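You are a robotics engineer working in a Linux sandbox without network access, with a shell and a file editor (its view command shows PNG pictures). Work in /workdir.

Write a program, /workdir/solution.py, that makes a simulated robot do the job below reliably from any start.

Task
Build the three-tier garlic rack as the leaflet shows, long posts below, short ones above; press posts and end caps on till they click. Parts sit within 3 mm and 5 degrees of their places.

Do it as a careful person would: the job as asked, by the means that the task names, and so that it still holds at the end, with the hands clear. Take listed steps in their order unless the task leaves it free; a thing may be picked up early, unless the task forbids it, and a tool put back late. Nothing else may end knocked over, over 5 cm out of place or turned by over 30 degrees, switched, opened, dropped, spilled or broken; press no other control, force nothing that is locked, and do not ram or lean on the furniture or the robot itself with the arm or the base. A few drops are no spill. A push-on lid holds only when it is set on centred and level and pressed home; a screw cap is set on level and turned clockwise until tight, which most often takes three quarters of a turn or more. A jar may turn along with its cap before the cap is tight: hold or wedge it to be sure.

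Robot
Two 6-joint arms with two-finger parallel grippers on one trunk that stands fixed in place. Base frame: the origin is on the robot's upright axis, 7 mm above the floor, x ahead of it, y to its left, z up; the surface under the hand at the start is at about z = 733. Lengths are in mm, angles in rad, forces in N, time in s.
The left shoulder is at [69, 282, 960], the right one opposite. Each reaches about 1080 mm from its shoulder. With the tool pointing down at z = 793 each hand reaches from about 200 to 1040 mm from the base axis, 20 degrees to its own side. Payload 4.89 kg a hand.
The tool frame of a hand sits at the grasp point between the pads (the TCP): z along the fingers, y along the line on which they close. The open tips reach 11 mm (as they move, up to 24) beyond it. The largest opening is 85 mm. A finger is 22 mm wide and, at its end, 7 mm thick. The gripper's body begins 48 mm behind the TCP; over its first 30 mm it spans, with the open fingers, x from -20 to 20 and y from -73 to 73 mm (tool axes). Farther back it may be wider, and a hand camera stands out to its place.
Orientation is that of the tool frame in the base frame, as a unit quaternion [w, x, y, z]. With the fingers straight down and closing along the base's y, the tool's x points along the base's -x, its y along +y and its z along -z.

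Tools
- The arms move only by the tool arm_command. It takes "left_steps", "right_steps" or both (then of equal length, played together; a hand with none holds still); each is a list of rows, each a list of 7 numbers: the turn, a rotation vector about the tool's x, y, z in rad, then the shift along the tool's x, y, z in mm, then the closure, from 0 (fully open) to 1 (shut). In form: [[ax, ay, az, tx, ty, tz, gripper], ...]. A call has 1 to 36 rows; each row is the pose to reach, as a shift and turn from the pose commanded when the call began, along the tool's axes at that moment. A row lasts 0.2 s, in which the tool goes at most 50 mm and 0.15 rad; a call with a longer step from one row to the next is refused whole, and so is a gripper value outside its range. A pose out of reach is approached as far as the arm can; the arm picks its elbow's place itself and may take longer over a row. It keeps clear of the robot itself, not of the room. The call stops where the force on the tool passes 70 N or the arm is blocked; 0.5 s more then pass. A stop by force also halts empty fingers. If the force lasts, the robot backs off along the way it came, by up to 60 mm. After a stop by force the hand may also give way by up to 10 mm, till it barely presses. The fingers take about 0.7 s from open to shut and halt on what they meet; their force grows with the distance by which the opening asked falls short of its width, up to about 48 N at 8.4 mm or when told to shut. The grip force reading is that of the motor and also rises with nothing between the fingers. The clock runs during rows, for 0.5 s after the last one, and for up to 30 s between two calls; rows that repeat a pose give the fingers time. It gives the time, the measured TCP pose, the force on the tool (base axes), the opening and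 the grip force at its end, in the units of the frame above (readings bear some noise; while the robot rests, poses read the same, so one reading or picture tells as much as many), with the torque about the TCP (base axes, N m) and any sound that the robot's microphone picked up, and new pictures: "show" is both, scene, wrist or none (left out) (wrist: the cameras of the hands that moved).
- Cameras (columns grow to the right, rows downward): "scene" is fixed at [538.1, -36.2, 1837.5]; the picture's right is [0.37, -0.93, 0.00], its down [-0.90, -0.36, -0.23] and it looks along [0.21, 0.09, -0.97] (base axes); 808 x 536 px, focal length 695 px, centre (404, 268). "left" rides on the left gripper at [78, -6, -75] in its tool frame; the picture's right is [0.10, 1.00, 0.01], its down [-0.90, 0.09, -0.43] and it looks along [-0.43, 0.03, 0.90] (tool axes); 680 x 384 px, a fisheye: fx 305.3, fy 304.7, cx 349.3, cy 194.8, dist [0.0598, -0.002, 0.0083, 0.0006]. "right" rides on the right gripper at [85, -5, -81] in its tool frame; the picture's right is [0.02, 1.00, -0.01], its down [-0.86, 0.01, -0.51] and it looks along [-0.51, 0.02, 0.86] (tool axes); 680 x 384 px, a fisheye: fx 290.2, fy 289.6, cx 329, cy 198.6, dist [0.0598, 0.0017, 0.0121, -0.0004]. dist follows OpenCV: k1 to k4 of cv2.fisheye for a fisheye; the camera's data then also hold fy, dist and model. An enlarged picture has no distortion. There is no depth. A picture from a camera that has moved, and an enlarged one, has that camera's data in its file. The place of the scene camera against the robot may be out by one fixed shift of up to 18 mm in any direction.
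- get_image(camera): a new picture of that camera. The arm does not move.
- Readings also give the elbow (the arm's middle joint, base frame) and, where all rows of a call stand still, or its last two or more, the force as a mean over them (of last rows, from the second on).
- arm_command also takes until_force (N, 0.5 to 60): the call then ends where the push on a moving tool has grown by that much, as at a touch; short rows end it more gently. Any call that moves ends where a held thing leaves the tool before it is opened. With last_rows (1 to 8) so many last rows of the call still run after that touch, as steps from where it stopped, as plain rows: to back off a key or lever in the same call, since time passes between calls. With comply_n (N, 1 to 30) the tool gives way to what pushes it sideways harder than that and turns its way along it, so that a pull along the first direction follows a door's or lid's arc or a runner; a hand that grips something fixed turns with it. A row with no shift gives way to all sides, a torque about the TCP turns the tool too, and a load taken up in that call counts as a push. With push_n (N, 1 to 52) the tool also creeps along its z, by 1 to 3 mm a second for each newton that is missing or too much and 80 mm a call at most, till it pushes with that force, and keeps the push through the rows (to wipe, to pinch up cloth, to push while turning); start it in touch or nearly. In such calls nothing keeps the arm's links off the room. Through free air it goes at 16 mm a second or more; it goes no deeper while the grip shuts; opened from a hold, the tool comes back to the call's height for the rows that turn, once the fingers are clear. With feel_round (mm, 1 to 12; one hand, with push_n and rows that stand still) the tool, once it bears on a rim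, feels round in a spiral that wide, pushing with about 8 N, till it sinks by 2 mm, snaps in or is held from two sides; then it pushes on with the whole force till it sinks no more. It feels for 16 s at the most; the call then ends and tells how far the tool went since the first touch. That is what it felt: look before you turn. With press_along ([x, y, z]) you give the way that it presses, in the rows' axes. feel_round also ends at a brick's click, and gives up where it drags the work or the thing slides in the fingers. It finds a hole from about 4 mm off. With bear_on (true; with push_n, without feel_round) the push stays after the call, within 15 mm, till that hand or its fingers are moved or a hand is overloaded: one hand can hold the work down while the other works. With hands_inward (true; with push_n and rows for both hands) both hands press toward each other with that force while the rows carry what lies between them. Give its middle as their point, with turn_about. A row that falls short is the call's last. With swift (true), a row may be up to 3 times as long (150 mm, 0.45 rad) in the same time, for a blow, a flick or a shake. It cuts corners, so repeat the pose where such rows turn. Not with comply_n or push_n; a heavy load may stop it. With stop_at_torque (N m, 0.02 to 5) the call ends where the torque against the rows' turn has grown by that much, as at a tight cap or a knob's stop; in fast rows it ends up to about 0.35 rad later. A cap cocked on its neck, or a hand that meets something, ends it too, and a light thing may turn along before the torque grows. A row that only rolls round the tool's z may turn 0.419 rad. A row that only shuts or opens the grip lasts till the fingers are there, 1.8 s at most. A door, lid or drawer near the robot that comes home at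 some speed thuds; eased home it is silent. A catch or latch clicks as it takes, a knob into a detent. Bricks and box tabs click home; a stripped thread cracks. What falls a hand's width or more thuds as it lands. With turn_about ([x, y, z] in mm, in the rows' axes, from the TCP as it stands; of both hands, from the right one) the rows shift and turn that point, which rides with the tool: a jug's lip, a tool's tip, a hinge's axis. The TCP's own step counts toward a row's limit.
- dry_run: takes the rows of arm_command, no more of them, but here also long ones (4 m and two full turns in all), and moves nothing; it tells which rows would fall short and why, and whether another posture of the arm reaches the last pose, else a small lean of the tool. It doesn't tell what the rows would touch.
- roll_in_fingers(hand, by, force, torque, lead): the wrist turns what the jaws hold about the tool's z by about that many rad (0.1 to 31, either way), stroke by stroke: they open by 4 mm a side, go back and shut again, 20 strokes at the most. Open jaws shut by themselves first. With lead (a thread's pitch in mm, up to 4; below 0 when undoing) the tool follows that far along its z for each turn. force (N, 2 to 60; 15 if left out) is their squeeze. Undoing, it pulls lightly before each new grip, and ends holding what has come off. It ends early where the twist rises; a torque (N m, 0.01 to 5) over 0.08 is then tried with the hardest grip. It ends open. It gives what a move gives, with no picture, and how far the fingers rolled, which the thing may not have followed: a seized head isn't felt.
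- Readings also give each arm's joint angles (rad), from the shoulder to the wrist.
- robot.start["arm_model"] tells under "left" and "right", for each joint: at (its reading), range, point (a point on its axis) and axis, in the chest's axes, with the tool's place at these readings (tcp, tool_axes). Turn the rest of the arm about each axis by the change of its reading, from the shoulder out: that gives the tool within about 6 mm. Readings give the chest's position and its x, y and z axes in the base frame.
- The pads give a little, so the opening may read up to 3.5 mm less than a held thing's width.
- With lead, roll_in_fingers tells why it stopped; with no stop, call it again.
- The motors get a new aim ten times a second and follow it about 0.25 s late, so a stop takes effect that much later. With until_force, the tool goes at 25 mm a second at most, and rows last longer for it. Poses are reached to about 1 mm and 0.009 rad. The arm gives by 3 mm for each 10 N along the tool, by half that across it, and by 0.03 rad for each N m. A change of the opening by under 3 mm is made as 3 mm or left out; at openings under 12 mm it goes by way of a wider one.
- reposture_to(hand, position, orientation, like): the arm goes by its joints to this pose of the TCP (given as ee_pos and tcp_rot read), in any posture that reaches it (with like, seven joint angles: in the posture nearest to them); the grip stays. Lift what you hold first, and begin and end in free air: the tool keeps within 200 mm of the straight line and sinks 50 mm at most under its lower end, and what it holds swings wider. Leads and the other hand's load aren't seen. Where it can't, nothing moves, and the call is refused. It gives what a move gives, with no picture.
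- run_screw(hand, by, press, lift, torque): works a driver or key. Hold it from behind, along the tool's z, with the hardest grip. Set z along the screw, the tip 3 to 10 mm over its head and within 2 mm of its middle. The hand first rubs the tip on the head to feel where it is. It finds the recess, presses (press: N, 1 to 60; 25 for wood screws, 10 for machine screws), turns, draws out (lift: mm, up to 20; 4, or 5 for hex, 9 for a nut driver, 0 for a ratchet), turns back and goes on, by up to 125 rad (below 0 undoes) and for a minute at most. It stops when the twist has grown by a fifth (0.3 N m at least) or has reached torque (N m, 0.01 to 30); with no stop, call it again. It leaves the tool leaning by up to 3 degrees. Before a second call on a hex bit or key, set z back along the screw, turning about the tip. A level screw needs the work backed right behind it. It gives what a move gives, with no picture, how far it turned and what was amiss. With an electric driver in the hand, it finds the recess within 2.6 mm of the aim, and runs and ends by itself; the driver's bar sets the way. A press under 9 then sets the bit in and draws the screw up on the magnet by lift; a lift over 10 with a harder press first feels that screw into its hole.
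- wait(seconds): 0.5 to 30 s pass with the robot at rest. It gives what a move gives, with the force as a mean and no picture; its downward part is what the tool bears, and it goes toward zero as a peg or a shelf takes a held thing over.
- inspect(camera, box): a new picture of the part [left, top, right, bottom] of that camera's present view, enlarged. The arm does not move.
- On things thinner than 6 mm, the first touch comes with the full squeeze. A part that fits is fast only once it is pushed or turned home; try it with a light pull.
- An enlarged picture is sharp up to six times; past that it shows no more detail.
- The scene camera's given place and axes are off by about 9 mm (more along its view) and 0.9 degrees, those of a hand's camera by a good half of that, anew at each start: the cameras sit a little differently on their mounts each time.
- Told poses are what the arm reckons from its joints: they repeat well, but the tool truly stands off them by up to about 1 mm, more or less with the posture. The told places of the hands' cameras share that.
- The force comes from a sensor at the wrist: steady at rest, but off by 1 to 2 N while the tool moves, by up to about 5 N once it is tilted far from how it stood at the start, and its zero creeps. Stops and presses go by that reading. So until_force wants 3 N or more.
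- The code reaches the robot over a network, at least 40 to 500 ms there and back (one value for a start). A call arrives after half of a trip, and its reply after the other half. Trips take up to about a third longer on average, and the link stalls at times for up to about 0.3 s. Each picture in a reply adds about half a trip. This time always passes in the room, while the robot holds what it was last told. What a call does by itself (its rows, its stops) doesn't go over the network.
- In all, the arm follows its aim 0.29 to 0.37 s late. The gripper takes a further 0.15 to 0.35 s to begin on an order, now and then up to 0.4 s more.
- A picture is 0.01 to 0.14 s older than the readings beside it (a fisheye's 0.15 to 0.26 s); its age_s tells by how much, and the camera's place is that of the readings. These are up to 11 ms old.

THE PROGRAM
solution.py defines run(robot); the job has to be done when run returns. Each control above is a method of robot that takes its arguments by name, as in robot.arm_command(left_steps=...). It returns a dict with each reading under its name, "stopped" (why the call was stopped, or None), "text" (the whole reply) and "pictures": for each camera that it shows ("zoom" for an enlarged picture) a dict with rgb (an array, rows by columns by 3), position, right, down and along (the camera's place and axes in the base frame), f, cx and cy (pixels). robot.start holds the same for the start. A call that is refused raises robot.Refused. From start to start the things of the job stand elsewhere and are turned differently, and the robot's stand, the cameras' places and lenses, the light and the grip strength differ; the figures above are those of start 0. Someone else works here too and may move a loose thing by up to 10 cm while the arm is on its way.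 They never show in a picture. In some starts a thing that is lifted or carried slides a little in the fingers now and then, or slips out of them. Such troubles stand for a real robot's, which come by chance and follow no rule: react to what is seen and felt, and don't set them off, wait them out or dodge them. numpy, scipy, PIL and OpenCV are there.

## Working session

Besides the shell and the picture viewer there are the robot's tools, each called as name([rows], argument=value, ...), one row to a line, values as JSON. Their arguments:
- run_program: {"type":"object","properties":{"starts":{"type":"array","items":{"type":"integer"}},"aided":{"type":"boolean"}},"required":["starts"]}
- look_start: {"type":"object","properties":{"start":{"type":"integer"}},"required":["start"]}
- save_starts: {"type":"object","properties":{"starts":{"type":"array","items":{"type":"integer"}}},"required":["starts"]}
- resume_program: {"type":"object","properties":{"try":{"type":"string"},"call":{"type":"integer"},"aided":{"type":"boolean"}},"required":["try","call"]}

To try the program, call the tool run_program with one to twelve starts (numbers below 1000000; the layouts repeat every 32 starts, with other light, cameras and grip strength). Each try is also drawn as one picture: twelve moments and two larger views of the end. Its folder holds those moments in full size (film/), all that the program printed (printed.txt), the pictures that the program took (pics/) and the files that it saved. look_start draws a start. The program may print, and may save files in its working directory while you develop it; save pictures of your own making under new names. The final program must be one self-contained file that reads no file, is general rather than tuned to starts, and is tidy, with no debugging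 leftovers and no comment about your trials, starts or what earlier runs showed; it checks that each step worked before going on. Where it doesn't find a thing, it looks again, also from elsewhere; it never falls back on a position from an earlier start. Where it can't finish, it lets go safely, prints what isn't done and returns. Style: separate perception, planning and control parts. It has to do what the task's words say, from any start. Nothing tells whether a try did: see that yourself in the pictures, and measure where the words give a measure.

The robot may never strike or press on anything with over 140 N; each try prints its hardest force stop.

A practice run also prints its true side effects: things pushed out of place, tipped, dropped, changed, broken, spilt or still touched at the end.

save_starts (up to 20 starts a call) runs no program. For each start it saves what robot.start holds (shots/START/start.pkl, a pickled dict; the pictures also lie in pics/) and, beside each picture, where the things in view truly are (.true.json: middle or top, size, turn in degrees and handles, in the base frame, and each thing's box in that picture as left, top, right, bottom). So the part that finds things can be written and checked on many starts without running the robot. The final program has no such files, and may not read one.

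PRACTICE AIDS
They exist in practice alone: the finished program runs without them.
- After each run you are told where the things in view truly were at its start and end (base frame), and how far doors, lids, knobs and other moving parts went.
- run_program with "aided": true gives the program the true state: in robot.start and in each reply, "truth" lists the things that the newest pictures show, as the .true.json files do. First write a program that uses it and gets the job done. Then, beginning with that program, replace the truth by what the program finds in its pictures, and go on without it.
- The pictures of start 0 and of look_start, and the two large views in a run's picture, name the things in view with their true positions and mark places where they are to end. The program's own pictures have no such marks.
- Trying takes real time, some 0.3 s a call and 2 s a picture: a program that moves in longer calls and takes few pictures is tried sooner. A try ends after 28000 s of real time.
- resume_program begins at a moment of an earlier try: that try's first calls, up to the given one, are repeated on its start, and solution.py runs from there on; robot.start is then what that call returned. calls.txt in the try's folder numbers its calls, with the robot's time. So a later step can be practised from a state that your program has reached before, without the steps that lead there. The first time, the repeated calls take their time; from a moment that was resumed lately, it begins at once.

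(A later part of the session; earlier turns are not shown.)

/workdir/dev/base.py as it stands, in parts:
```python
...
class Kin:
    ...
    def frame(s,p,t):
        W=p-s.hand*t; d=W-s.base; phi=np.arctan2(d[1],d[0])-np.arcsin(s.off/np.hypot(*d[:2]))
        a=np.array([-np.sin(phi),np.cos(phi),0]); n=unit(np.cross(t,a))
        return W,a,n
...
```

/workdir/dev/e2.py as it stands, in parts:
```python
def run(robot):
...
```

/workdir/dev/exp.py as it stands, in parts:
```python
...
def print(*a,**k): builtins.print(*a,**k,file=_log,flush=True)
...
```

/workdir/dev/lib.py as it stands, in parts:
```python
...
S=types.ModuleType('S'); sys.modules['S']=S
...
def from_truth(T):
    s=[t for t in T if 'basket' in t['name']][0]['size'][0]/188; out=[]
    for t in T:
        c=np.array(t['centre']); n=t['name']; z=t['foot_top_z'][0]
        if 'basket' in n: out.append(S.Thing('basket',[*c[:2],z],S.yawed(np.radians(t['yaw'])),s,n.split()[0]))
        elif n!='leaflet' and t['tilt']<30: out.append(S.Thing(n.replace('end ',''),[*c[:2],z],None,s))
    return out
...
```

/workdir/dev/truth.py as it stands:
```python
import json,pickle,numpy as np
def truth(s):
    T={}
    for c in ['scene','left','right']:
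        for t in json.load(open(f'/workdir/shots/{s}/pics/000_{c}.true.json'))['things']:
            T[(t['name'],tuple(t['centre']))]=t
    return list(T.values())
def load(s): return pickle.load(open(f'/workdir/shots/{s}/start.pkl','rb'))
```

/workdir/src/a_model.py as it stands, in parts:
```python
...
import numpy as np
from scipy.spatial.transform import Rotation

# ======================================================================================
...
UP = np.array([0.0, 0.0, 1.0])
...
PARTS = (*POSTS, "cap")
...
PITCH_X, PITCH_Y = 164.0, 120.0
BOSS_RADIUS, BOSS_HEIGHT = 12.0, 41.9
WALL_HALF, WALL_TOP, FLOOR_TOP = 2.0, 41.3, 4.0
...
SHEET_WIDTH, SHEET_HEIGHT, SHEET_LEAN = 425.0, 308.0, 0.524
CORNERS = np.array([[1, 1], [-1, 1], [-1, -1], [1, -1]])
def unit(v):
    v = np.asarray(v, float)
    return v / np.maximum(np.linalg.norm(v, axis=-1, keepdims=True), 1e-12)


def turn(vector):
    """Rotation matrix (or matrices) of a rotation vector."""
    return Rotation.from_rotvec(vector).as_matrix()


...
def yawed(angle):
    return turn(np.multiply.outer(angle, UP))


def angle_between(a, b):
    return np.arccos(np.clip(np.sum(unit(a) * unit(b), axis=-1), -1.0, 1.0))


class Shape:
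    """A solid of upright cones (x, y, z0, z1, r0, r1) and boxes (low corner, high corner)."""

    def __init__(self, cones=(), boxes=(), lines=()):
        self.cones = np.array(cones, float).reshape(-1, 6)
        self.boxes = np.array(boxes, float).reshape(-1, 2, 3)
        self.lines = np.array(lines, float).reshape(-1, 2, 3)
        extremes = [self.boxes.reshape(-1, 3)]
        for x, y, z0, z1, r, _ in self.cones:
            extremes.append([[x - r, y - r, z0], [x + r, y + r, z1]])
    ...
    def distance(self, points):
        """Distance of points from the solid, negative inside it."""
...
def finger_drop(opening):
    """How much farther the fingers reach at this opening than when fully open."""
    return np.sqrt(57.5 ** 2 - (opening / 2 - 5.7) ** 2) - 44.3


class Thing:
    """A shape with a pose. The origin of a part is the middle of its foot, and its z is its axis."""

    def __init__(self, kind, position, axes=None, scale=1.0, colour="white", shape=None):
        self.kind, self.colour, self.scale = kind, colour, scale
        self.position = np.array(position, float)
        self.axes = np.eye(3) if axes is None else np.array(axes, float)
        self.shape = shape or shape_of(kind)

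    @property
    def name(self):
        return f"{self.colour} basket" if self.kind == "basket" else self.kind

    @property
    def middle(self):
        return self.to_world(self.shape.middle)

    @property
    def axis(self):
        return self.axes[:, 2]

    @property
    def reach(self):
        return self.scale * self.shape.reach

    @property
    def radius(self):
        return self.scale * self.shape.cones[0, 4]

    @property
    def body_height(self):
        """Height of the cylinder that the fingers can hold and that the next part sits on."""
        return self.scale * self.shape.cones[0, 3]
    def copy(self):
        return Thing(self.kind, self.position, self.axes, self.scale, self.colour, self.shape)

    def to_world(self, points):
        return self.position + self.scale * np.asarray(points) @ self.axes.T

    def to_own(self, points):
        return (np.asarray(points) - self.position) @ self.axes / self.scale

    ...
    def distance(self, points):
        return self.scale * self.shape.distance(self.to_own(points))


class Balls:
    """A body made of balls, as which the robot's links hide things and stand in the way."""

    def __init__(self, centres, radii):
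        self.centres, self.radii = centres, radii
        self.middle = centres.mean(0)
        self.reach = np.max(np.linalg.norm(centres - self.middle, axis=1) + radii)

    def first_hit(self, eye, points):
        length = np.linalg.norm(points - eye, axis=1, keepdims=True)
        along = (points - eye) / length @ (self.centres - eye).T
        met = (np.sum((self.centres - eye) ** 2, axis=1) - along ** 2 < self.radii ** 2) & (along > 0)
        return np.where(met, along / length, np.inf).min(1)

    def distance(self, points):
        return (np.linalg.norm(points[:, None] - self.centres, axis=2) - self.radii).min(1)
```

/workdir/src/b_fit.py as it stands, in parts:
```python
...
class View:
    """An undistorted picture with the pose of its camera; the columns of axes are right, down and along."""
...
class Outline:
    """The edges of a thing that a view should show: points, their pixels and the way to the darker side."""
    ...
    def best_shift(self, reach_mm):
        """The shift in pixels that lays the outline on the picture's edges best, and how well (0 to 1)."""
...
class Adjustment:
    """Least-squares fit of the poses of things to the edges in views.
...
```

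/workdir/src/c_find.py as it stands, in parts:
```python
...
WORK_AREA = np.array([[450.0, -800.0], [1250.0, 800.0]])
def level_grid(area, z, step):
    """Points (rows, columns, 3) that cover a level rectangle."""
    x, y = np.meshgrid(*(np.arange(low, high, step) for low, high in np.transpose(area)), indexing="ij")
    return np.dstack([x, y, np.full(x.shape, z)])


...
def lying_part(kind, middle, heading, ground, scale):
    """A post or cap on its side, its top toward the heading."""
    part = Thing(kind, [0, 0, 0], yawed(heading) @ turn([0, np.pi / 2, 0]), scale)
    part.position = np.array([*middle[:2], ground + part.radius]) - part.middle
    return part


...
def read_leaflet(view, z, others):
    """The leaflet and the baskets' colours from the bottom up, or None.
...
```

View /workdir/dev/lay.png

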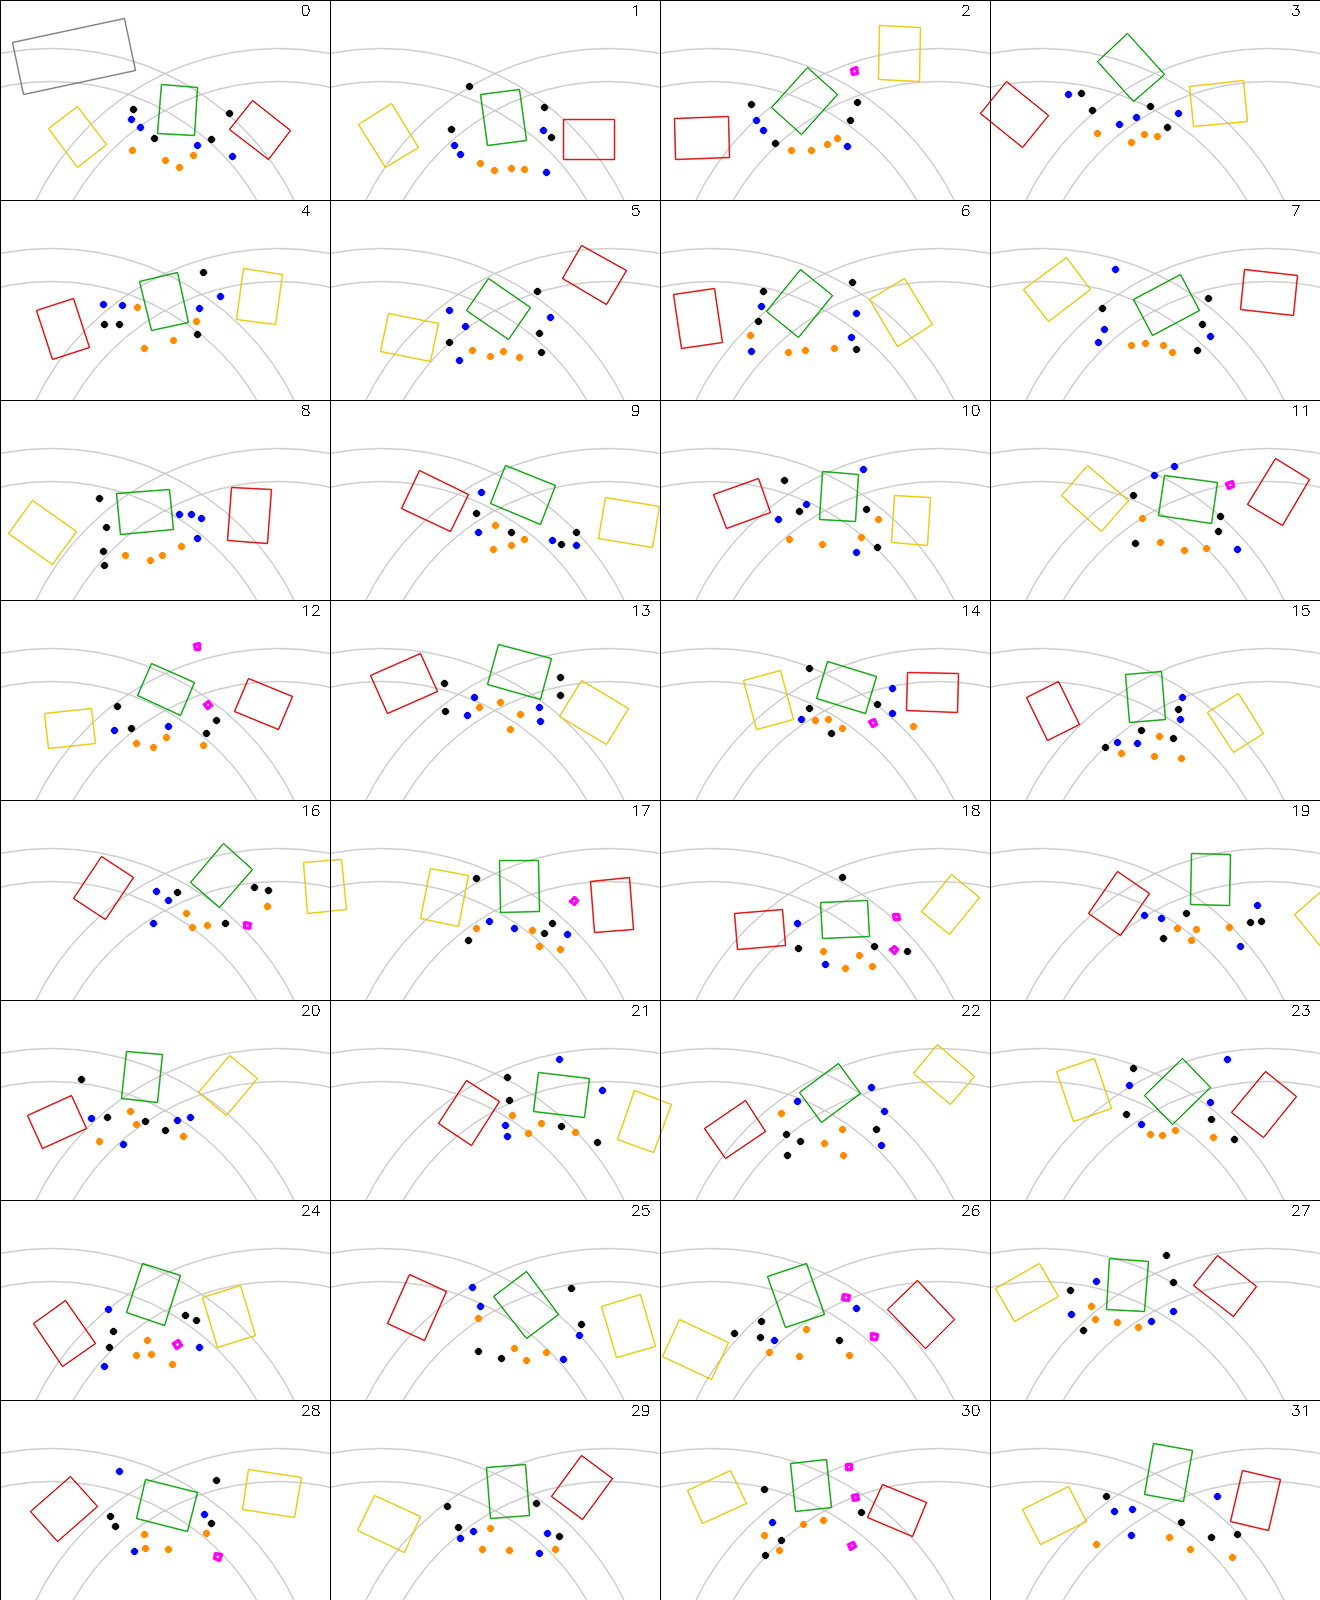

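```bash
cd /workdir && python - <<'EOF'
import re
p='src/a_model.py'; s=open(p).read()
s=s.replace("from scipy.spatial.transform import Rotation\n","from scipy.optimize import linear_sum_assignment\nfrom scipy.spatial import ConvexHull\nfrom scipy.spatial.transform import Rotation\n")
s=s.replace('''class Shape:
''','''def pose_of(position, axes):
    """Homogeneous matrix (or matrices) of a frame."""
    pose = np.zeros(np.broadcast_shapes(np.shape(position)[:-1], np.shape(axes)[:-2]) + (4, 4))
    pose[..., :3, :3], pose[..., :3, 3], pose[..., 3, 3] = axes, position, 1
    return pose


def shifted(pose, shift):
    return pose_of(pose[..., :3, 3] + shift, pose[..., :3, :3])


def placed(pose, points):
    """Points given in a frame (or in each of several), in the base frame."""
    return points @ np.swapaxes(pose[..., :3, :3], -1, -2) + pose[..., None, :3, 3]


class Shape:
''',1)
s=s.replace('''    @property
    def middle(self):
        return self.to_world(self.shape.middle)
''','''    @property
    def pose(self):
        return pose_of(self.position, self.axes)

    @pose.setter
    def pose(self, pose):
        self.position, self.axes = pose[:3, 3].copy(), pose[:3, :3].copy()

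    @property
    def upright(self):
        return self.axis[2] > 0.9

    @property
    def middle(self):
        return self.to_world(self.shape.middle)
''',1)
s=s.replace('''        return self.scale * self.shape.distance(self.to_own(points))
''','''        return self.scale * self.shape.distance(self.to_own(points))

    def balls(self):
        """Centres and radii of balls that roughly fill the thing."""
        if self.kind == "basket":
            centres = [(x, y, z) for x in np.linspace(-0.5, 0.5, 9) * PITCH_X
                       for y in np.linspace(-0.5, 0.5, 7) * PITCH_Y for z in (BOSS_RADIUS,)]
        else:
            radius = self.radius / self.scale
            centres = np.outer(np.linspace(radius, self.shape.high[2] - radius, 6), UP)
        return self.to_world(centres), np.full(len(centres), self.radius)

    def move_onto(self, goal):
        """The least motion that lays this thing on the goal, given its symmetry."""
        if self.kind == "basket":
            flip = np.sign(self.axes[:, 0] @ goal.axes[:, 0])
            axes = goal.axes * [flip, flip, 1]
        else:
            axes = turn(unit(np.cross(self.axis, goal.axis)) * angle_between(self.axis, goal.axis)) @ self.axes
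        return pose_of(goal.position, axes) @ np.linalg.inv(self.pose)
''',1)
s+='''
class Rack:
    """The places of the leaflet's rack on a site, step by step, and which of them are filled."""

    def __init__(self, site, order):
        self.steps, self.built = [], []
        foot = site.position
        for colour, kind in zip(order, PARTS):
            basket = Thing("basket", foot, site.axes, site.scale, colour)
            parts = [Thing(kind, basket.to_world([*corner, BOSS_HEIGHT]), site.axes, site.scale)
                     for corner in CORNERS * [PITCH_X / 2, PITCH_Y / 2]]
            self.steps += [[basket], parts]
            foot = foot + (basket.body_height + parts[0].body_height) * UP
        self.base = self.steps[0][0]
        self.places = [place for step in self.steps for place in step]

    def open_places(self):
        """The empty places of the first step that isn't done."""
        steps = ([place for place in step if place not in self.built] for step in self.steps)
        return next((step for step in steps if step), [])

    def step_of(self, thing):
        return next(step for step in self.steps if step[0].name == thing.name)

    def built_before(self, thing):
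        """What stands of the rack when this thing's turn comes."""
        earlier = self.places[:self.places.index(self.step_of(thing)[0])]
        return earlier + [place for place in self.built if place not in earlier]

    def top(self):
        """The highest basket that is built in, and the parts on it."""
        return self.built[max(i for i, place in enumerate(self.built) if place.kind == "basket"):]

    def follow(self, place, seen):
        """Slides and turns the rack on the table so that one of its baskets is where it is seen."""
        way = place.move_onto(seen)[:3, 0]
        spin = yawed(np.arctan2(way[1], way[0]))
        move = pose_of((seen.position - spin @ place.position) * [1, 1, 0], spin)
        for member in self.places:
            member.pose = move @ member.pose


@dataclass
class World:
    """What is known of the table and the things on it."""
    ground: float
    scale: float
    order: list
    leaflet: Thing
    loose: list
    outline: np.ndarray
    rack: Rack = None

    @property
    def things(self):
        return [*self.loose, *(self.rack.built if self.rack else []), self.leaflet]

    def inset(self, points):
        """How far points lie inside the part of the table that is known to bear things."""
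        return -(points[..., :2] @ self.outline[:, :2].T + self.outline[:, 2]).max(-1)

'''
open(p,'w').write(s)
EOF
cat > src/e_plan.py <<'EOF'

# ======================================================================================
# Planning: reach, clearance, grasps and routes
# ======================================================================================

PAD_HALF, TIP_OPEN = 11.0, 11.0
TIP_GAP = 3.0  # left between the fingertips and whatever a part rests on
HEADROOM = 115.0  # a travelling hand stays this far above the table, and so above any loose thing
PARK = np.array([480.0, 520.0, 1080.0])
DOWNWARD = np.diag([-1.0, 1.0, -1.0])


class Kinematics:
    """An arm with its elbow up, as the robot's own model describes it."""

    def __init__(self, model, chest, camera):
        points, axes = np.array(model["point"]) + chest, np.array(model["axis"])
        self.base, self.camera = points[0], camera
        self.upper, self.fore = np.linalg.norm(np.cross(points[[3, 4]] - points[[1, 3]], axes[1]), axis=1)
        self.offset = (points[5] - points[0]) @ axes[1]
        self.neck = abs((points[6] - points[5]) @ axes[5])
        self.hand = (model["tcp"] + chest - points[5]) @ model["tool_axes"][2]

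    def _wrist(self, position, pointing):
        """The wrist's middle, the pitch axis, the neck's direction and the forearm's end."""
        wrist = position - self.hand * pointing
        x, y, _ = np.moveaxis(wrist - self.base, -1, 0)
        pan = np.arctan2(y, x) - np.arcsin(self.offset / np.maximum(np.hypot(x, y), 200))
        pitch = np.stack([-np.sin(pan), np.cos(pan), 0 * pan], -1)
        neck = unit(np.cross(pointing, pitch))
        return wrist, pitch, neck, wrist - self.neck * neck - self.offset * pitch

    def slack(self, position, pointing):
        """How much farther the arm could stretch."""
        return self.upper + self.fore - np.linalg.norm(self._wrist(position, pointing)[3] - self.base, axis=-1)

    def roll(self, pose):
        neck = self._wrist(pose[..., :3, 3], pose[..., :3, 2])[2]
        return np.arctan2(np.sum(neck * pose[..., :3, 1], -1), -np.sum(neck * pose[..., :3, 0], -1))

    def strain(self, pose):
        """Zero for easy poses, about one at the limits of the arm and infinite beyond them."""
        position, pointing = pose[..., :3, 3], pose[..., :3, 2]
        sideways = np.abs(np.sum(self._wrist(position, pointing)[1] * pointing, -1))
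        shares = np.clip([(25 - self.slack(position, pointing)) / 21, (np.abs(self.roll(pose)) - 2.6) / 0.35,
                          (sideways - 0.6) / 0.28], 0, None)
        return np.where(shares.max(0) > 1, np.inf, np.sum(shares ** 2, axis=0))

    def between(self, start, goal, shares, bulge=(0, 0, 0)):
        """Poses on a bowed line along which the last joint turns evenly, and so stays in its range."""
        shares = shares[:, None]
        mixed = start + shares[..., None] * (goal - start)
        position, pointing = mixed[:, :3, 3] + 4 * shares * (1 - shares) * bulge, unit(mixed[:, :3, 2])
        roll = self.roll(start) + shares * (self.roll(goal) - self.roll(start))
        neck = self._wrist(position, pointing)[2]
        x = -neck * np.cos(roll) - np.cross(pointing, neck) * np.sin(roll)
        return pose_of(position, np.stack([x, np.cross(pointing, x), pointing], -1))

    def hand_balls(self, opening):
        """Centres (in the tool frame) and radii of balls that fill the gripper and its camera."""
        half, drop = opening / 2, finger_drop(opening)
        finger = [(x, half + 3.75, z + drop, 4.2) for x in (-7.5, 0, 7.5) for z in (7.5, -2, -12)]
        finger += [(x, half + 9, z + drop, 7.5) for x in (-5, 5) for z in (-12, -22)]
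        finger += [(x, half + y, -36 + drop, 13.5) for x in (-7, 7) for y in (12, 22)]
        finger += [(0, 42 + half / 4, z, 23) for z in (-58, -85)]
        balls = np.array([*finger, *(np.array(finger) * [1, -1, 1, 1]), (*self.camera[:3, 3], 27), (60, 0, -112, 24),
                          (-52, 0, -115, 30), *((0, 0, z, 46) for z in (-100, -135, -175, -215, -255))])
        return balls[:, :3], balls[:, 3]

    def balls(self, pose, centres, radii):
        """Balls given in the tool frame, joined by those of wrist and forearm, in the base frame."""
        wrist, pitch, neck, end = self._wrist(pose[..., :3, 3], pose[..., :3, 2])
        span = np.linalg.norm(end - self.base, axis=-1, keepdims=True)
        way, along = (end - self.base) / span, (span ** 2 + self.upper ** 2 - self.fore ** 2) / (2 * span)
        elbow = self.base + along * way + np.sqrt(np.maximum(self.upper ** 2 - along ** 2, 0)) * np.cross(way, pitch)
        links = [wrist - length * neck for length in (50, 115)]
        links += [end + share * self.offset * pitch for share in (-0.15, 0.25, 0.6)]
        links += [end + share * (elbow - end) for share in np.arange(1, 9) / 8]
        return np.concatenate([placed(pose, centres), np.stack(links, -2)], -2), np.append(radii, [54.0] * len(links))


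def clearance(centres, radii, obstacles, most=30.0):
    """Least gap between each set of balls (..., balls, 3) and the obstacles."""
    points, radii = centres.reshape(-1, 3), np.broadcast_to(radii, centres.shape[:-1]).ravel()
    gaps = np.full(len(points), float(most))
    for obstacle in obstacles:
        near = np.sum((points - obstacle.middle) ** 2, axis=1) < (obstacle.reach + radii + most) ** 2
        if near.any():
            gaps[near] = np.minimum(gaps[near], obstacle.distance(points[near]) - radii[near])
    return gaps.reshape(centres.shape[:-1]).min(-1)


def solids(things, ground):
    """The things as obstacles. What overhangs is filled in down to the table, so it's always safe to rise."""
    filled = list(things)
    for thing in things:
        if thing.kind == "leaflet":
            box = [-12, -SHEET_WIDTH / 2 - 30, -100], [250, SHEET_WIDTH / 2 + 30, SHEET_HEIGHT + 30]
        elif thing.kind == "basket" and thing.position[2] > ground + 20:
            box = [-PITCH_X / 2, -PITCH_Y / 2, (ground - thing.position[2]) / thing.scale], [PITCH_X / 2, PITCH_Y / 2, 0]
        else:
            continue
        filled.append(Thing("filling", thing.position, thing.axes, thing.scale, shape=Shape(boxes=[box])))
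    return filled


def lean_cost(lean):
    """What a leaning grasp costs; one is as much as carrying a thing once more."""
    return np.abs(lean / np.radians(45)) ** 3 + 0.05 * np.abs(lean)


@dataclass
class Grasp:
    pose: np.ndarray  # of the tool, in the thing's frame
    width: float
    opening: float
    cost: float


def pinch(point, pointing, closing, depth, width, spare, cost, aside=0.0):
    """The grasp that has a point of a thing between the pads, this deep from their tips."""
    axes = np.column_stack([np.cross(closing, pointing), closing, pointing])
    position = point - axes @ [aside, 0, TIP_OPEN + finger_drop(width) - depth]
    return Grasp(pose_of(position, axes), width, min(width + spare, 85.0), cost)


def basket_grasps(basket):
    """Pinches of a wall, with the hand leaning along it."""
    grasps = []
    for out, half, play, cost in (([0, 1, 0], PITCH_Y / 2, 35, 0.0), ([1, 0, 0], PITCH_X / 2, 18, 0.15)):
        out, along = np.array(out), np.cross(out, UP)
        for lean in np.radians(np.arange(-50, 51, 10)):
            height = FLOOR_TOP + 5 + 17 * np.cos(lean) + PAD_HALF * abs(np.sin(lean))
            grasps += [pinch(basket.scale * (half * out + shift * along) + height * UP,
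                             np.sin(lean) * along - np.cos(lean) * UP, flip * out, 17, 2 * WALL_HALF * basket.scale,
                             22, cost + abs(shift) / 150 + lean_cost(lean))
                       for shift in (-play, 0, play) for flip in (-1, 1)]
    return grasps


def part_grasps(part):
    """Pinches across a post or cap, at various angles to its axis; a short one that lies also by its ends."""
    length, lying = part.scale * part.shape.high[2], abs(part.axis[2]) < 0.9
    angles = range(0, 51, 10) if part.upright else range(40, 141, 10) if lying else (130, 140)
    grasps = []
    for angle in np.radians(sorted({sign * angle for angle in angles for sign in (-1, 1)})):
        across, along = abs(np.sin(angle)), abs(np.cos(angle))
        if part.upright:
            depth, cost = 7.0 if part.kind == "cap" else 19.5, lean_cost(angle)
        else:
            depth, cost = (part.radius - TIP_GAP - PAD_HALF * along) / across, 0.3 * along
        height = max(TIP_GAP + depth * along + PAD_HALF * across, part.body_height - (20 if lying else 14))
        grasps.append(pinch((height if part.axis[2] > -0.9 else length - height) * UP,
                            [np.sin(angle), 0, -np.cos(angle)], [0, 1, 0], depth, 2 * part.radius, 16, cost))
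    if lying and part.kind == "short post":
        grasps += [pinch(length / 2 * UP, [1, 0, 0], flip * UP, 5, length, 16, 1.5, aside)
                   for flip in (-1, 1) for aside in (-6.5, 6.5)]
    return grasps


def grasps_of(thing):
    return basket_grasps(thing) if thing.kind == "basket" else part_grasps(thing)


def grasp_options(arm, thing, grasps, obstacles, ground):
    """For each grasp, the best tool pose among those that the thing's symmetry allows, and its cost."""
    spins = np.linspace(0, 2 * np.pi, 2 if thing.kind == "basket" else 24, endpoint=False)
    poses = thing.pose @ pose_of([0, 0, 0], yawed(spins)) @ np.array([grasp.pose for grasp in grasps])[:, None]
    lift = max(40, ground + HEADROOM + 10 - thing.position[2])
    costs = np.maximum(arm.strain(poses), arm.strain(shifted(poses, lift * UP))) + 0.02 * np.abs(arm.roll(poses))
    costs += 3 * np.clip(poses[..., 2, 2] + 0.6, 0, None)
    reached = np.isfinite(costs)
    if obstacles and reached.any():
        hands = {opening: arm.hand_balls(opening) for opening in {grasp.opening for grasp in grasps}}
        own = np.array([hands[grasp.opening][0] for grasp in grasps])[np.nonzero(reached)[0]]
        centres, radii = arm.balls(poses[reached], own, hands[grasps[0].opening][1])
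        gaps = clearance(centres, radii, obstacles, 14)
        free = (gaps > 1) & (clearance(centres, radii, [thing], 2) > 1)
        free &= np.all(centres[..., 2] - 1.2 * radii > ground + 0.5, axis=-1)
        costs[reached] += np.where(free, (1 - gaps / 14) ** 2, np.inf)
    best = np.arange(len(grasps)), costs.argmin(1)
    return poses[best], costs[best]


def find_route(arm, start, goal, body, obstacles, ground):
    """Three legs (from, to, bulge): straight up, across in the clear and straight down. None if there are none."""
    def clear(poses, margin):
        centres, radii = arm.balls(poses, *body)
        high = np.all(centres[..., 2] - radii > ground + HEADROOM - 16 + margin, axis=-1)
        return high & (clearance(centres, radii, obstacles, margin + 1) > margin)

    def landings(end, margin):
        column = shifted(end, np.outer(np.arange(0, 400, 8), UP))
        column = column[:1 + np.cumprod(np.isfinite(arm.strain(column[1:]))).sum()]
        return column[clear(column, margin)]

    inward = unit((arm.base - (start[:3, 3] + goal[:3, 3]) / 2) * [1, 1, 0])
    aside = unit(np.cross(goal[:3, 3] - start[:3, 3], UP))
    bulges = [length * way + rise * UP for way in (inward, aside, -aside) for length in (0, 60, 130, 220)
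              for rise in (0, 25, 70) if length or way is inward]
    for margin in (16, 7, 2):
        ends, choices = [landings(end, margin) for end in (start, goal)], {}
        for level in np.arange(ground, ground + 700, 32) if all(map(len, ends)) else ():
            up, down = (column[np.argmin(np.abs(column[:, 2, 3] - level))] for column in ends)
            span = np.linalg.norm(up[:3, 3] - down[:3, 3])
            for index, bulge in enumerate(bulges):
                choices[up[2, 3] + down[2, 3] + np.hypot(span, 2.5 * np.linalg.norm(bulge)), index] = up, down, bulge
        for _, (up, down, bulge) in sorted(choices.items(), key=lambda choice: choice[0]):
            poses = arm.between(up, down, np.linspace(0, 1, 42)[1:-1], bulge)
            if np.isfinite(arm.strain(poses)).all() and clear(poses[2::5], margin).all() and clear(poses, margin).all():
                return [(start, up, 0 * UP), (up, down, bulge), (down, goal, 0 * UP)]
    return None


def park_pose(arm):
    return pose_of(PARK * [1, np.sign(arm.base[1]), 1], DOWNWARD)


def viewing_pose(arm, eye, aim, heading, obstacles, ground):
    """A tool pose whose camera looks at the aim from as near to the eye as the arm gets, its top toward the heading."""
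    inward = unit((arm.base - eye) * [1, 1, 0])
    shifts = np.array([pull * inward + rise * UP for pull in range(0, 400, 15) for rise in range(0, 250, 30)])
    along = unit(aim - eye - shifts)
    right = unit(np.cross(along, yawed(heading)[:, 0]))
    poses = pose_of(eye + shifts, np.stack([right, np.cross(along, right), along], -1)) @ np.linalg.inv(arm.camera)
    centres, radii = arm.balls(poses, *arm.hand_balls(85))
    good = (arm.strain(poses) < 0.6) & (clearance(centres, radii, obstacles) > 25)
    good &= np.all(centres[..., 2] - radii > ground + HEADROOM + 20, axis=-1)
    return poses[good][np.argmin(np.linalg.norm(shifts[good], axis=1))] if good.any() else None


# ======================================================================================
# Planning: where to build and what to carry next
# ======================================================================================

DETOUR = 1.6  # cost of setting a thing down on the way
SITE_GAP = 25.0  # kept free round the place of the bottom basket


@dataclass
class Carry:
    """One hand takes a thing and puts it where the goal is."""
    side: str
    thing: Thing
    goal: Thing
    grasp: Grasp
    pick: np.ndarray
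    place: np.ndarray
    cost: float


def cost_of(carry):
    return carry.cost if carry else np.inf


class Planner:
    def __init__(self, arms, world):
        self.arms, self.world = arms, world
        self._options = {}

    def _carry(self, thing, goal, standing):
        """The best way to carry a thing to a goal among the standing things, or None."""
        grasps, best = grasps_of(thing), None
        others = tuple(other for other in standing if other is not thing)
        for side, arm in self.arms.items():
            ends = []
            for end in (thing, goal):
                key = side, end, round(thing.axis[2]), others
                if key not in self._options:
                    obstacles = solids(others, self.world.ground)
                    self._options[key] = grasp_options(arm, end, grasps, obstacles, self.world.ground)
                if not np.isfinite(self._options[key][1]).any():
                    break
                ends.append(self._options[key])
            else:
                (picks, pick_costs), (places, place_costs) = ends
                costs = pick_costs + place_costs + [grasp.cost for grasp in grasps]
                i = np.argmin(costs)
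                if costs[i] < cost_of(best):
                    best = Carry(side, thing, goal, grasps[i], picks[i], places[i], costs[i])
        return best

    def _reach_costs(self, things):
        """For each thing and arm, the cost of the least lean with which the arm gets over the thing."""
        points = np.array([thing.to_world(thing.shape.high * UP) + 25 * UP for thing in things])
        points[:, 2] = np.maximum(points[:, 2], self.world.ground + HEADROOM + 60)
        leans, costs = np.radians(np.arange(0, 51, 5))[:, None, None], []
        for arm in self.arms.values():
            pointing = np.sin(leans) * unit((points - arm.base) * [1, 1, 0]) - np.cos(leans) * UP
            costs.append(np.where(arm.slack(points, pointing) > 18, lean_cost(leans[..., 0]), 20.0).min(0))
        return np.transpose(costs)

    def _in_the_way(self, site):
        return [thing for thing in self.world.loose
                if thing.name != site.name and clearance(*thing.balls(), [site]) < SITE_GAP]

    def choose_site(self):
        """The rack, laid out where the bottom basket stands unless a place in easier reach is worth the moving."""
        world = self.world
        baskets = [next(thing for thing in world.loose if thing.colour == colour) for colour in world.order]
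        picks = {kind: self._reach_costs([thing for thing in world.loose if thing.kind == kind]) for kind in PARTS}

        def rough_cost(rack):
            total = 0.0
            for step in rack.steps[1::2]:
                seats = self._reach_costs(step)
                costs = np.minimum(np.maximum(picks[step[0].kind][:, None], seats).min(2), seats.min(1) + DETOUR)
                total += costs[linear_sum_assignment(costs)].sum()
            return total

        racks = [(0.0, Rack(baskets[0], world.order))]
        for spot in level_grid([[600, -200], [1000, 201]], world.ground, 25).reshape(-1, 3):
            for yaw in np.radians(np.arange(0, 180, 30)):
                site = Thing("basket", spot, yawed(yaw), world.scale, world.order[0])
                if world.inset(site.balls()[0]).min() > 15 and clearance(
                        *site.balls(), solids([*baskets[1:], world.leaflet], world.ground), 60) > 50:
                    racks.append((DETOUR + len(self._in_the_way(site)), Rack(site, world.order)))
        best, least = racks[0][1], np.inf
        for cost, rack in sorted(((cost + rough_cost(rack), rack) for cost, rack in racks), key=lambda pair: pair[0]):
            if cost >= least:
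                break
            for basket in baskets[rack is racks[0][1]:]:
                standing = [*rack.built_before(basket), *baskets[1:], world.leaflet]
                cost += min(cost_of(self._carry(basket, rack.step_of(basket)[0], standing)), 20.0)
            if cost < least:
                best, least = rack, cost
        return best

    def _later(self, thing):
        """What will stand on the table when it is this thing's turn."""
        built = self.world.rack.built_before(thing)
        used = {place.name for place in built} - {thing.name}
        return [*built, *(other for other in self.world.loose if other.name not in used), self.world.leaflet]

    def _free_places(self, thing, postures):
        """Places on the table for a thing in the given postures: roomy, handy ones first, and well spread."""
        world = self.world
        others = solids([other for other in [*world.things, world.rack.base] if other is not thing], world.ground)
        spots = level_grid(WORK_AREA, 0, 15).reshape(-1, 3)
        spots, places = spots[world.inset(spots) > 5], []
        for posture in postures:
            centres, radii = posture.balls()
            gaps = clearance(centres + spots[:, None], radii, others, 55)
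            good = (gaps > SITE_GAP + 5) & (world.inset(centres + spots[:, None]).min(1) > 5)
            copies = [Thing(thing.kind, posture.position + spot, posture.axes, thing.scale, thing.colour)
                      for spot in spots[good]]
            if copies:
                reach = np.sort(self._reach_costs(copies), axis=1)
                costs = reach[:, 0] + 0.2 * np.minimum(reach[:, 1], 1.5) - gaps[good] / 60
                costs += np.linalg.norm((spots[good] - thing.middle)[:, :2], axis=1) / 1500
                places += [(cost, posture, copy) for cost, copy in zip(costs, copies)]
        chosen = []
        for _, posture, place in sorted(places, key=lambda entry: entry[0]):
            if all(posture is not other or np.linalg.norm(place.position - near.position) > 40 for other, near in chosen):
                chosen.append((posture, place))
                if len(chosen) == 24:
                    break
        return [place for _, place in chosen]

    def _set_aside(self, thing, seats):
        """A carry to a free place from which the thing can go to one of the seats, or at least be stood up."""
        world = self.world
        later = [other for other in self._later(thing) if other is not thing]
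        yaws = np.radians(np.arange(0, 180, 30)) if thing.kind == "basket" else [0.0]
        standing = [Thing(thing.kind, world.ground * UP, yawed(yaw), thing.scale) for yaw in yaws]
        choices = []
        for rank, place in enumerate(self._free_places(thing, standing)):
            carry = self._carry(thing, place, world.things)
            if carry:
                onward = min(cost_of(self._carry(place, seat, later)) for seat in seats)
                choices.append((carry.cost + 0.02 * rank + (onward if thing.upright else min(onward, 10)), carry))
        if not choices and not thing.upright and thing.kind != "basket":
            lying = [lying_part(thing.kind, [0, 0], heading, world.ground, thing.scale)
                     for heading in np.radians([135, 180, 225])]
            for rank, place in enumerate(self._free_places(thing, lying)):
                carry = self._carry(thing, place, world.things)
                stood = Thing(thing.kind, [*place.middle[:2], world.ground], scale=thing.scale)
                others = [other for other in world.things if other is not thing]
                choices.append((cost_of(carry) + 0.02 * rank + cost_of(self._carry(place, stood, others)), carry))
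        cost, carry = min(choices, key=lambda choice: choice[0], default=(np.inf, None))
        return (carry, cost) if np.isfinite(cost) else (None, np.inf)

    def _boxed_in(self):
        """The parts that no hand could take once the rack has grown beside them."""
        return [thing for thing in self.world.loose
                if thing.kind in PARTS and not self._carry(thing, thing, self._later(thing))]

    def next_carry(self, last_side):
        """What to do next, or None if no way is found."""
        world, self._options = self.world, {}
        seats = world.rack.open_places()
        hindrances = [] if world.rack.built else self._in_the_way(world.rack.base)
        for thing in hindrances or (self._boxed_in() if world.rack.built else []):
            carry = self._set_aside(thing, world.rack.step_of(thing))[0]
            if carry:
                return carry
        things = [thing for thing in world.loose if thing.name == seats[0].name]
        if hindrances or not things:
            return None
        carries = [[self._carry(thing, seat, world.things) for seat in seats] for thing in things]
        costs = np.array([[cost_of(carry) for carry in row] for row in carries])
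        pairs = list(zip(*linear_sum_assignment(np.minimum(costs, 4.0))))
        hardness = self._reach_costs(seats).min(1)
        pairs.sort(key=lambda pair: (costs[pair] > 2.5, -hardness[pair[1]]
                                     - 0.1 * (getattr(carries[pair[0]][pair[1]], "side", None) == last_side)))
        for row, column in pairs:
            direct = carries[row][column]
            detour, cost = self._set_aside(things[row], [seats[column]]) if cost_of(direct) > 2.5 else (None, np.inf)
            if direct or detour:
                return detour if cost + 1 < cost_of(direct) else direct
        return None

EOF
cat > dev/simplan.py <<'EOF'
from lib import *
from truth import *
import sys
def world_of(s):
    T=truth(s); d=load(s); things=S.from_truth(T); sc=things[0].scale; z=things[0].position[2]
    v=S.View('scene',d['pictures']['scene'],np.zeros(6))
    B=[t for t in things if t.kind=='basket']
    bb=[b.copy() for b in B]; a=S.Adjustment(bb,[v],np.full(6,1e-5),calibrate=True); a.spread[a.slots['world']]=1e-5; a.run(55).run(5)
    for t in T:
        if t['name']!='leaflet' and t['tilt']>30:
            c=[S.lying_part(t['name'],t['centre'],h,z,sc) for h in np.radians(np.arange(0,360,7.5))]
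            sco=[S.Outline(p,v).best_shift(2)[1] for p in c]; things.append(c[int(np.argmax(sco))])
    sheet,order=S.read_leaflet(v,z,B)
    pts=np.vstack([t.balls()[0][:,:2] for t in things])
    w=S.World(z,sc,order,sheet,things,S.ConvexHull(pts).equations)
    arms={}
    for a in S.SIDES:
        p=d['pictures'][a]; q=d[a+'_tcp_rot']; tool=S.pose_of(d[a+'_ee_pos'],S.Rotation.from_quat([*q[1:],q[0]]).as_matrix())
        arms[a]=S.Kinematics(d['arm_model'][a],np.array(d['chest position']),np.linalg.inv(tool)@S.pose_of(p['position'],np.column_stack([p['right'],p['down'],p['along']])))
    return w,arms
def sim(s,verbose=False,jitter=None):
    w,arms=world_of(s); P=S.Planner(arms,w); t0=time.time()
    w.rack=P.choose_site(); g=[t for t in w.loose if t.colour==w.order[0]][0]; t1=time.time()
    out=['%d site %s->%s'%(s,g.position[:2].round(),w.rack.base.position[:2].round())]
    if np.allclose(g.pose,w.rack.base.pose): w.loose.remove(g); w.rack.built.append(w.rack.base)
    at={a:S.park_pose(arms[a]) for a in arms}; last=None; n=0
    while w.rack.open_places() and n<40:
        if jitter: jitter(w,n)
        c=P.next_carry(last); n+=1
        if not c: out.append('STUCK '+w.rack.open_places()[0].name); break
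        k=arms[c.side]; seat=c.goal in w.rack.places; flag=''
        if last and last!=c.side:
            if not S.find_route(arms[last],at[last],S.park_pose(arms[last]),arms[last].hand_balls(36),S.solids(w.things,w.ground),w.ground): flag+='!P'
            at[last]=S.park_pose(arms[last])
        if not S.find_route(k,at[c.side],c.pick,k.hand_balls(c.grasp.opening),S.solids(w.things,w.ground),w.ground): flag+='!A'
        w.loose.remove(c.thing); hb=k.hand_balls(c.grasp.width); tb=c.thing.balls()
        body=np.vstack([hb[0],S.placed(np.linalg.inv(c.pick),tb[0])]),np.append(hb[1],tb[1])
        if not S.find_route(k,c.pick,c.place,body,S.solids(w.things,w.ground),w.ground): flag+='!C'
        (w.rack.built if seat else w.loose).append(c.goal); at[c.side]=c.place; last=c.side
        out.append('%s%s%s%d/%.1f%s'%('' if seat else '*',c.thing.name[0],c.side[0].upper(),round(np.degrees(np.arccos(min(1,-c.place[2,2])))),c.cost,flag))
    print(' '.join(out),'n=%d t=%.0f+%.0f'%(n,t1-t0,time.time()-t1),flush=True)
if __name__=='__main__':
    for s in map(int,sys.argv[1:]): sim(s)
EOF
cd dev && export OMP_NUM_THREADS=1 OPENBLAS_NUM_THREADS=1 && (python simplan.py $(seq 0 15) > o1.txt 2>&1 & python simplan.py $(seq 16 31) > o2.txt 2>&1; wait; cat o1.txt o2.txt)
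```

```text
Traceback (most recent call last):
  File "/workdir/dev/simplan.py", line 43, in <module>
    for s in map(int,sys.argv[1:]): sim(s)
                                    ~~~^^^
  File "/workdir/dev/simplan.py", line 22, in sim
    w,arms=world_of(s); P=S.Planner(arms,w); t0=time.time()
           ~~~~~~~~^^^
  File "/workdir/dev/simplan.py", line 5, in world_of
    T=truth(s); d=load(s); things=S.from_truth(T); sc=things[0].scale; z=things[0].position[2]
                                  ^^^^^^^^^^^^
AttributeError: module 'S' has no attribute 'from_truth'
Traceback (most recent call last):
  File "/workdir/dev/simplan.py", line 43, in <module>
    for s in map(int,sys.argv[1:]): sim(s)
                                    ~~~^^^
  File "/workdir/dev/simplan.py", line 22, in sim
    w,arms=world_of(s); P=S.Planner(arms,w); t0=time.time()
           ~~~~~~~~^^^
  File "/workdir/dev/simplan.py", line 5, in world_of
    T=truth(s); d=load(s); things=S.from_truth(T); sc=things[0].scale; z=things[0].position[2]
                                  ^^^^^^^^^^^^
AttributeError: module 'S' has no attribute 'from_truth'
```

```bash
cd /workdir/dev && sed -i 's/S.from_truth/from_truth/' simplan.py && cat > par.sh <<'EOF'
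#!/bin/bash
# usage: par.sh script  -> runs layouts 0..31 on two cores
export OMP_NUM_THREADS=1 OPENBLAS_NUM_THREADS=1
python $1 $(seq 0 15) > o1.txt 2>&1 &
python $1 $(seq 16 31) > o2.txt 2>&1
wait; cat o1.txt o2.txt
EOF
chmod +x par.sh; ./par.sh simplan.py
```

```text
0 site [833. -47.]->[833. -47.] lL20/0.1 lL0/0.0 lL0/0.0 lR10/0.0 yL10/0.0 sL20/0.3 sR10/0.0 sR0/0.0 sR0/0.0 rR0/0.0 cL30/0.4 cL10/0.1 cR20/0.2 cR10/0.1 n=14 t=1+4
1 site [805. -31.]->[805. -31.] lR10/0.0 lR0/0.0 lR0/0.0 STUCK long post n=4 t=0+1
2 site [867.  76.]->[867.  76.] lL30/0.3 lL0/0.0 lR10/0.0 lR0/0.0 yR20/0.4 sL20/0.1 sL0/0.0 sL0/0.0 *sR15/1.5 sR50/0.6 rL10/0.1 cL40/0.8 cR20/0.3 cL10/0.1 cL10/0.1 n=15 t=1+4
3 site [990.  90.]->[850. 125.] *lR10/0.0 *sL0/0.0 *sL0/0.0 gL20/0.2 lL20/0.1 lL0/0.0 lL0/0.0 lL0/0.0 yR10/0.2 sL20/0.2 sL10/0.0 sL0/0.0 sL0/0.0 rL0/0.0 cL30/0.4 cL20/0.2 cL20/0.2 cL10/0.1 n=18 t=1+5
4 site [864.   3.]->[864.   3.] lR30/0.3 lR0/0.0 lL20/0.1 lL0/0.0 rL0/0.0 sR30/0.3 sL20/0.1 sL0/0.0 sR0/0.0 yR20/0.1 cR30/0.7 cL30/0.4 cL10/0.1 cR10/0.1 n=14 t=0+3
5 site [837. -14.]->[837. -14.] lL20/0.1 lL0/0.0 lL0/0.0 lR10/0.0 yL0/0.1 sR30/0.3 sR0/0.0 sL0/0.0 sL0/0.0 rR10/0.1 cL30/0.7 cL10/0.1 cR10/0.2 cR10/0.1 n=14 t=1+4
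6 site [857.  94.]->[857.  94.] lL20/0.1 lL0/0.0 lR20/0.1 lR0/0.0 rL0/0.0 sL30/0.4 sL0/0.0 sL0/0.0 sR20/0.1 yR20/0.3 cL30/0.6 cR20/0.4 cL10/0.1 cL10/0.1 n=14 t=0+3
7 site [853. -41.]->[853. -41.] lR20/0.1 lR0/0.0 lL0/0.0 lL10/0.0 rR0/0.1 sR20/0.2 sR0/0.0 sL20/0.1 sL0/0.0 yL10/0.2 cR30/0.5 cR10/0.1 cL20/0.2 cL10/0.1 n=14 t=1+3
8 site [827.  74.]->[827.  74.] lR20/0.1 lR0/0.0 lL0/0.0 lL0/0.0 rR0/0.0 sR30/0.7 sR0/0.0 sR10/0.1 sL10/0.0 yL0/0.0 cR30/0.4 cR10/0.1 cL10/0.2 cL10/0.1 n=14 t=0+4
9 site [ 890. -104.]->[ 890. -104.] lR30/0.3 lR10/0.0 lR0/0.0 lL10/0.0 rL20/0.4 sR40/0.7 sR10/0.0 sR0/0.0 sL20/0.1 yR10/0.1 cR40/0.8 cR20/0.2 cR20/0.2 cR10/0.1 n=14 t=0+3
10 site [882. -52.]->[882. -52.] *sR20/0.4 lL30/0.3 lL0/0.0 lR20/0.1 lR0/0.0 rL10/0.1 sL30/0.4 sR20/0.1 sR0/0.0 sL0/0.0 yR10/0.0 cL40/0.8 cR30/0.4 cR10/0.1 cL10/0.1 n=15 t=0+4
11 site [ 873. -123.]->[ 873. -123.] *sR30/0.4 lR20/0.2 lR10/0.0 lR0/0.0 lL10/0.0 rR0/0.0 sR10/0.0 sR0/0.0 sL30/0.5 *sR40/0.3 sR50/0.3 yL30/0.5 cR30/0.5 cR20/0.2 cR10/0.2 cR10/0.1 n=16 t=1+5
12 site [911.  -4.]->[911.  -4.] lL30/0.4 lL10/0.0 lR20/0.1 lR0/0.0 yL20/0.3 sL10/0.0 sR90/2.2 sR10/0.0 STUCK short post n=9 t=1+8
13 site [975. -92.]->[925. -50.] *cR10/0.0 gR10/0.4 lR40/0.7 lR10/0.0 lR0/0.0 lL20/0.1 rL20/0.2 sR40/0.8 sL30/0.4 sL10/0.0 sR10/0.0 yR20/0.4 cR50/1.7 cL30/0.4 cL20/0.2 cR20/0.2 n=16 t=0+4
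14 site [918. -79.]->[918. -79.] lL40/0.8 lL10/0.0 lR10/0.1 lR0/0.0 yL20/0.4 sL40/0.5 sL20/0.1 sR20/0.1 sR0/0.0 rR20/0.2 cR40/1.2 cR20/0.2 cL20/0.2 cR10/0.1 n=14 t=0+3
15 site [881.  36.]->[881.  36.] lR30/0.3 lR0/0.0 lL20/0.1 lL0/0.0 yR10/0.1 sR30/0.3 sL20/0.1 sL0/0.0 sR0/0.0 rL10/0.0 cR40/0.8 cL30/0.4 cL10/0.1 cR10/0.1 n=14 t=1+4
16 site [ 961. -209.]->[ 900. -200.] *cR0/0.0 gR20/0.2 lR20/0.1 lR10/0.0 lR0/0.0 lR0/0.0 rL30/0.6 sR50/0.2 sR20/0.1 sR0/0.0 sR10/0.0 yR0/0.0 cR30/0.4 cR20/0.2 cR10/0.1 cR10/0.1 n=16 t=1+4
17 site [922. -91.]->[ 900. -150.] gR10/0.1 lR20/0.2 lR10/0.1 lR0/0.0 lL20/0.1 rR0/0.0 sR50/0.2 sR20/0.1 sR10/0.0 sR0/0.0 yR20/0.4 cR30/0.6 cR20/0.3 cR10/0.2 cR10/0.1 n=15 t=1+3
18 site [798. -74.]->[798. -74.] lR20/0.1 lR0/0.0 lR0/0.0 lR0/0.0 yR0/0.0 sR50/0.2 sR0/0.0 sR70/0.9 sL0/0.0 rL0/0.1 cL20/0.2 cL10/0.1 cR20/0.2 cR10/0.1 n=14 t=1+4
19 site [ 947. -205.]->[ 900. -200.] gR10/0.0 lR20/0.2 lR10/0.0 lR0/0.0 lR0/0.0 rR20/0.3 sR30/0.3 sR10/0.0 sR10/0.0 sR0/0.0 yR0/0.0 cR30/0.4 cR20/0.2 cR20/0.2 cR10/0.1 n=15 t=0+3
20 site [956.  85.]->[900.  50.] gL20/0.3 lL30/0.3 lL0/0.0 lL10/0.0 lR20/0.1 yR20/0.1 sL30/0.3 sL10/0.0 sL0/0.0 sR20/0.1 rL20/0.3 cL40/0.9 cL20/0.2 cR20/0.3 cR10/0.1 n=15 t=1+3
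21 site [ 889. -246.]->[ 889. -246.] *sR20/0.3 lR20/0.2 lR0/0.0 lR0/0.0 lR10/0.0 yR0/0.0 sR20/0.1 sR10/0.0 sR0/0.0 sR0/0.0 rR0/0.1 cR30/0.4 cR20/0.2 cR10/0.1 cR10/0.1 n=15 t=0+4
22 site [897. -18.]->[897. -18.] lR30/0.3 lR10/0.0 lL10/0.0 lR0/0.0 rL20/0.1 sR30/0.7 sR10/0.0 sR10/0.0 sL30/0.4 yR20/0.4 cR40/1.0 cR20/0.2 cL20/0.2 cL10/0.1 n=14 t=1+3
23 site [901. -84.]->[901. -84.] lR30/0.3 lR10/0.0 lR0/0.0 lL30/0.3 rR0/0.0 sR30/0.7 sR20/0.2 sR10/0.0 sL10/0.1 yL20/0.4 cR40/0.8 cR30/0.4 cR20/0.2 cR10/0.1 n=14 t=0+3
24 site [892.  43.]->[850.  50.] gL10/0.0 lL20/0.1 lL0/0.0 lR0/0.0 lR10/0.0 yR10/0.0 sL20/0.2 sL40/1.1 sL0/0.0 sL0/0.0 rL0/0.0 cL30/0.4 cL10/0.1 cR20/0.2 cR10/0.1 n=15 t=1+4
25 site [ 851. -116.]->[ 851. -116.] lR20/0.1 lR10/0.0 lR0/0.0 lR0/0.0 rL20/0.1 sR20/0.3 sR0/0.0 sR0/0.0 sL20/0.1 yR10/0.0 cR30/0.5 cR20/0.4 cR10/0.1 cR10/0.1 n=14 t=1+3
26 site [888. 107.]->[888. 107.] lL30/0.3 lL10/0.1 lL0/0.0 lL0/0.0 rR20/0.4 sR50/0.2 sR10/0.0 sL50/0.5 sL0/0.0 yL10/0.0 cL40/0.8 cL20/0.3 cL20/0.2 cL10/0.1 n=14 t=1+4
27 site [925. 103.]->[900.  75.] gL20/0.2 lR50/1.5 lR20/0.1 lL20/0.1 lL0/0.0 yL0/0.1 sR30/0.3 sR10/0.1 sL20/0.1 sL0/0.0 rR20/0.4 cR40/0.8 cL30/0.4 cL20/0.2 cL10/0.1 n=15 t=0+3
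28 site [851.  -7.]->[851.  -7.] lL20/0.1 lL0/0.0 lR10/0.0 lR0/0.0 rL0/0.0 sL20/0.1 sL0/0.0 sR50/0.3 sR20/0.1 yR10/0.1 cL30/0.4 cL10/0.1 cR20/0.2 cR10/0.1 n=14 t=1+4
29 site [901. -49.]->[901. -49.] lL30/0.3 lR30/0.3 lR0/0.0 lR0/0.0 yL20/0.1 sR40/0.7 sR30/0.3 sR0/0.0 sR10/0.0 rR20/0.1 cL40/0.8 cR30/0.8 cR10/0.1 cL10/0.1 n=14 t=0+3
30 site [924.  51.]->[900.  50.] gL10/0.1 *sR20/1.1 lR30/0.3 lR10/0.0 lL20/0.1 lL0/0.0 yL0/0.1 sL50/0.2 sL0/0.0 sR70/0.9 *sR20/0.1 sR50/0.3 rR20/0.3 cR30/0.4 cL30/0.4 cL10/0.1 cR10/0.1 n=17 t=1+6
31 site [971. -50.]->[875. -50.] gR20/0.3 lR20/0.2 lR0/0.0 lR0/0.0 lL10/0.0 rR0/0.0 sR30/0.3 sR0/0.0 sL20/0.2 sL0/0.0 yL20/0.1 cR30/0.7 cR10/0.2 cL20/0.2 cL10/0.1 n=15 t=1+3
```

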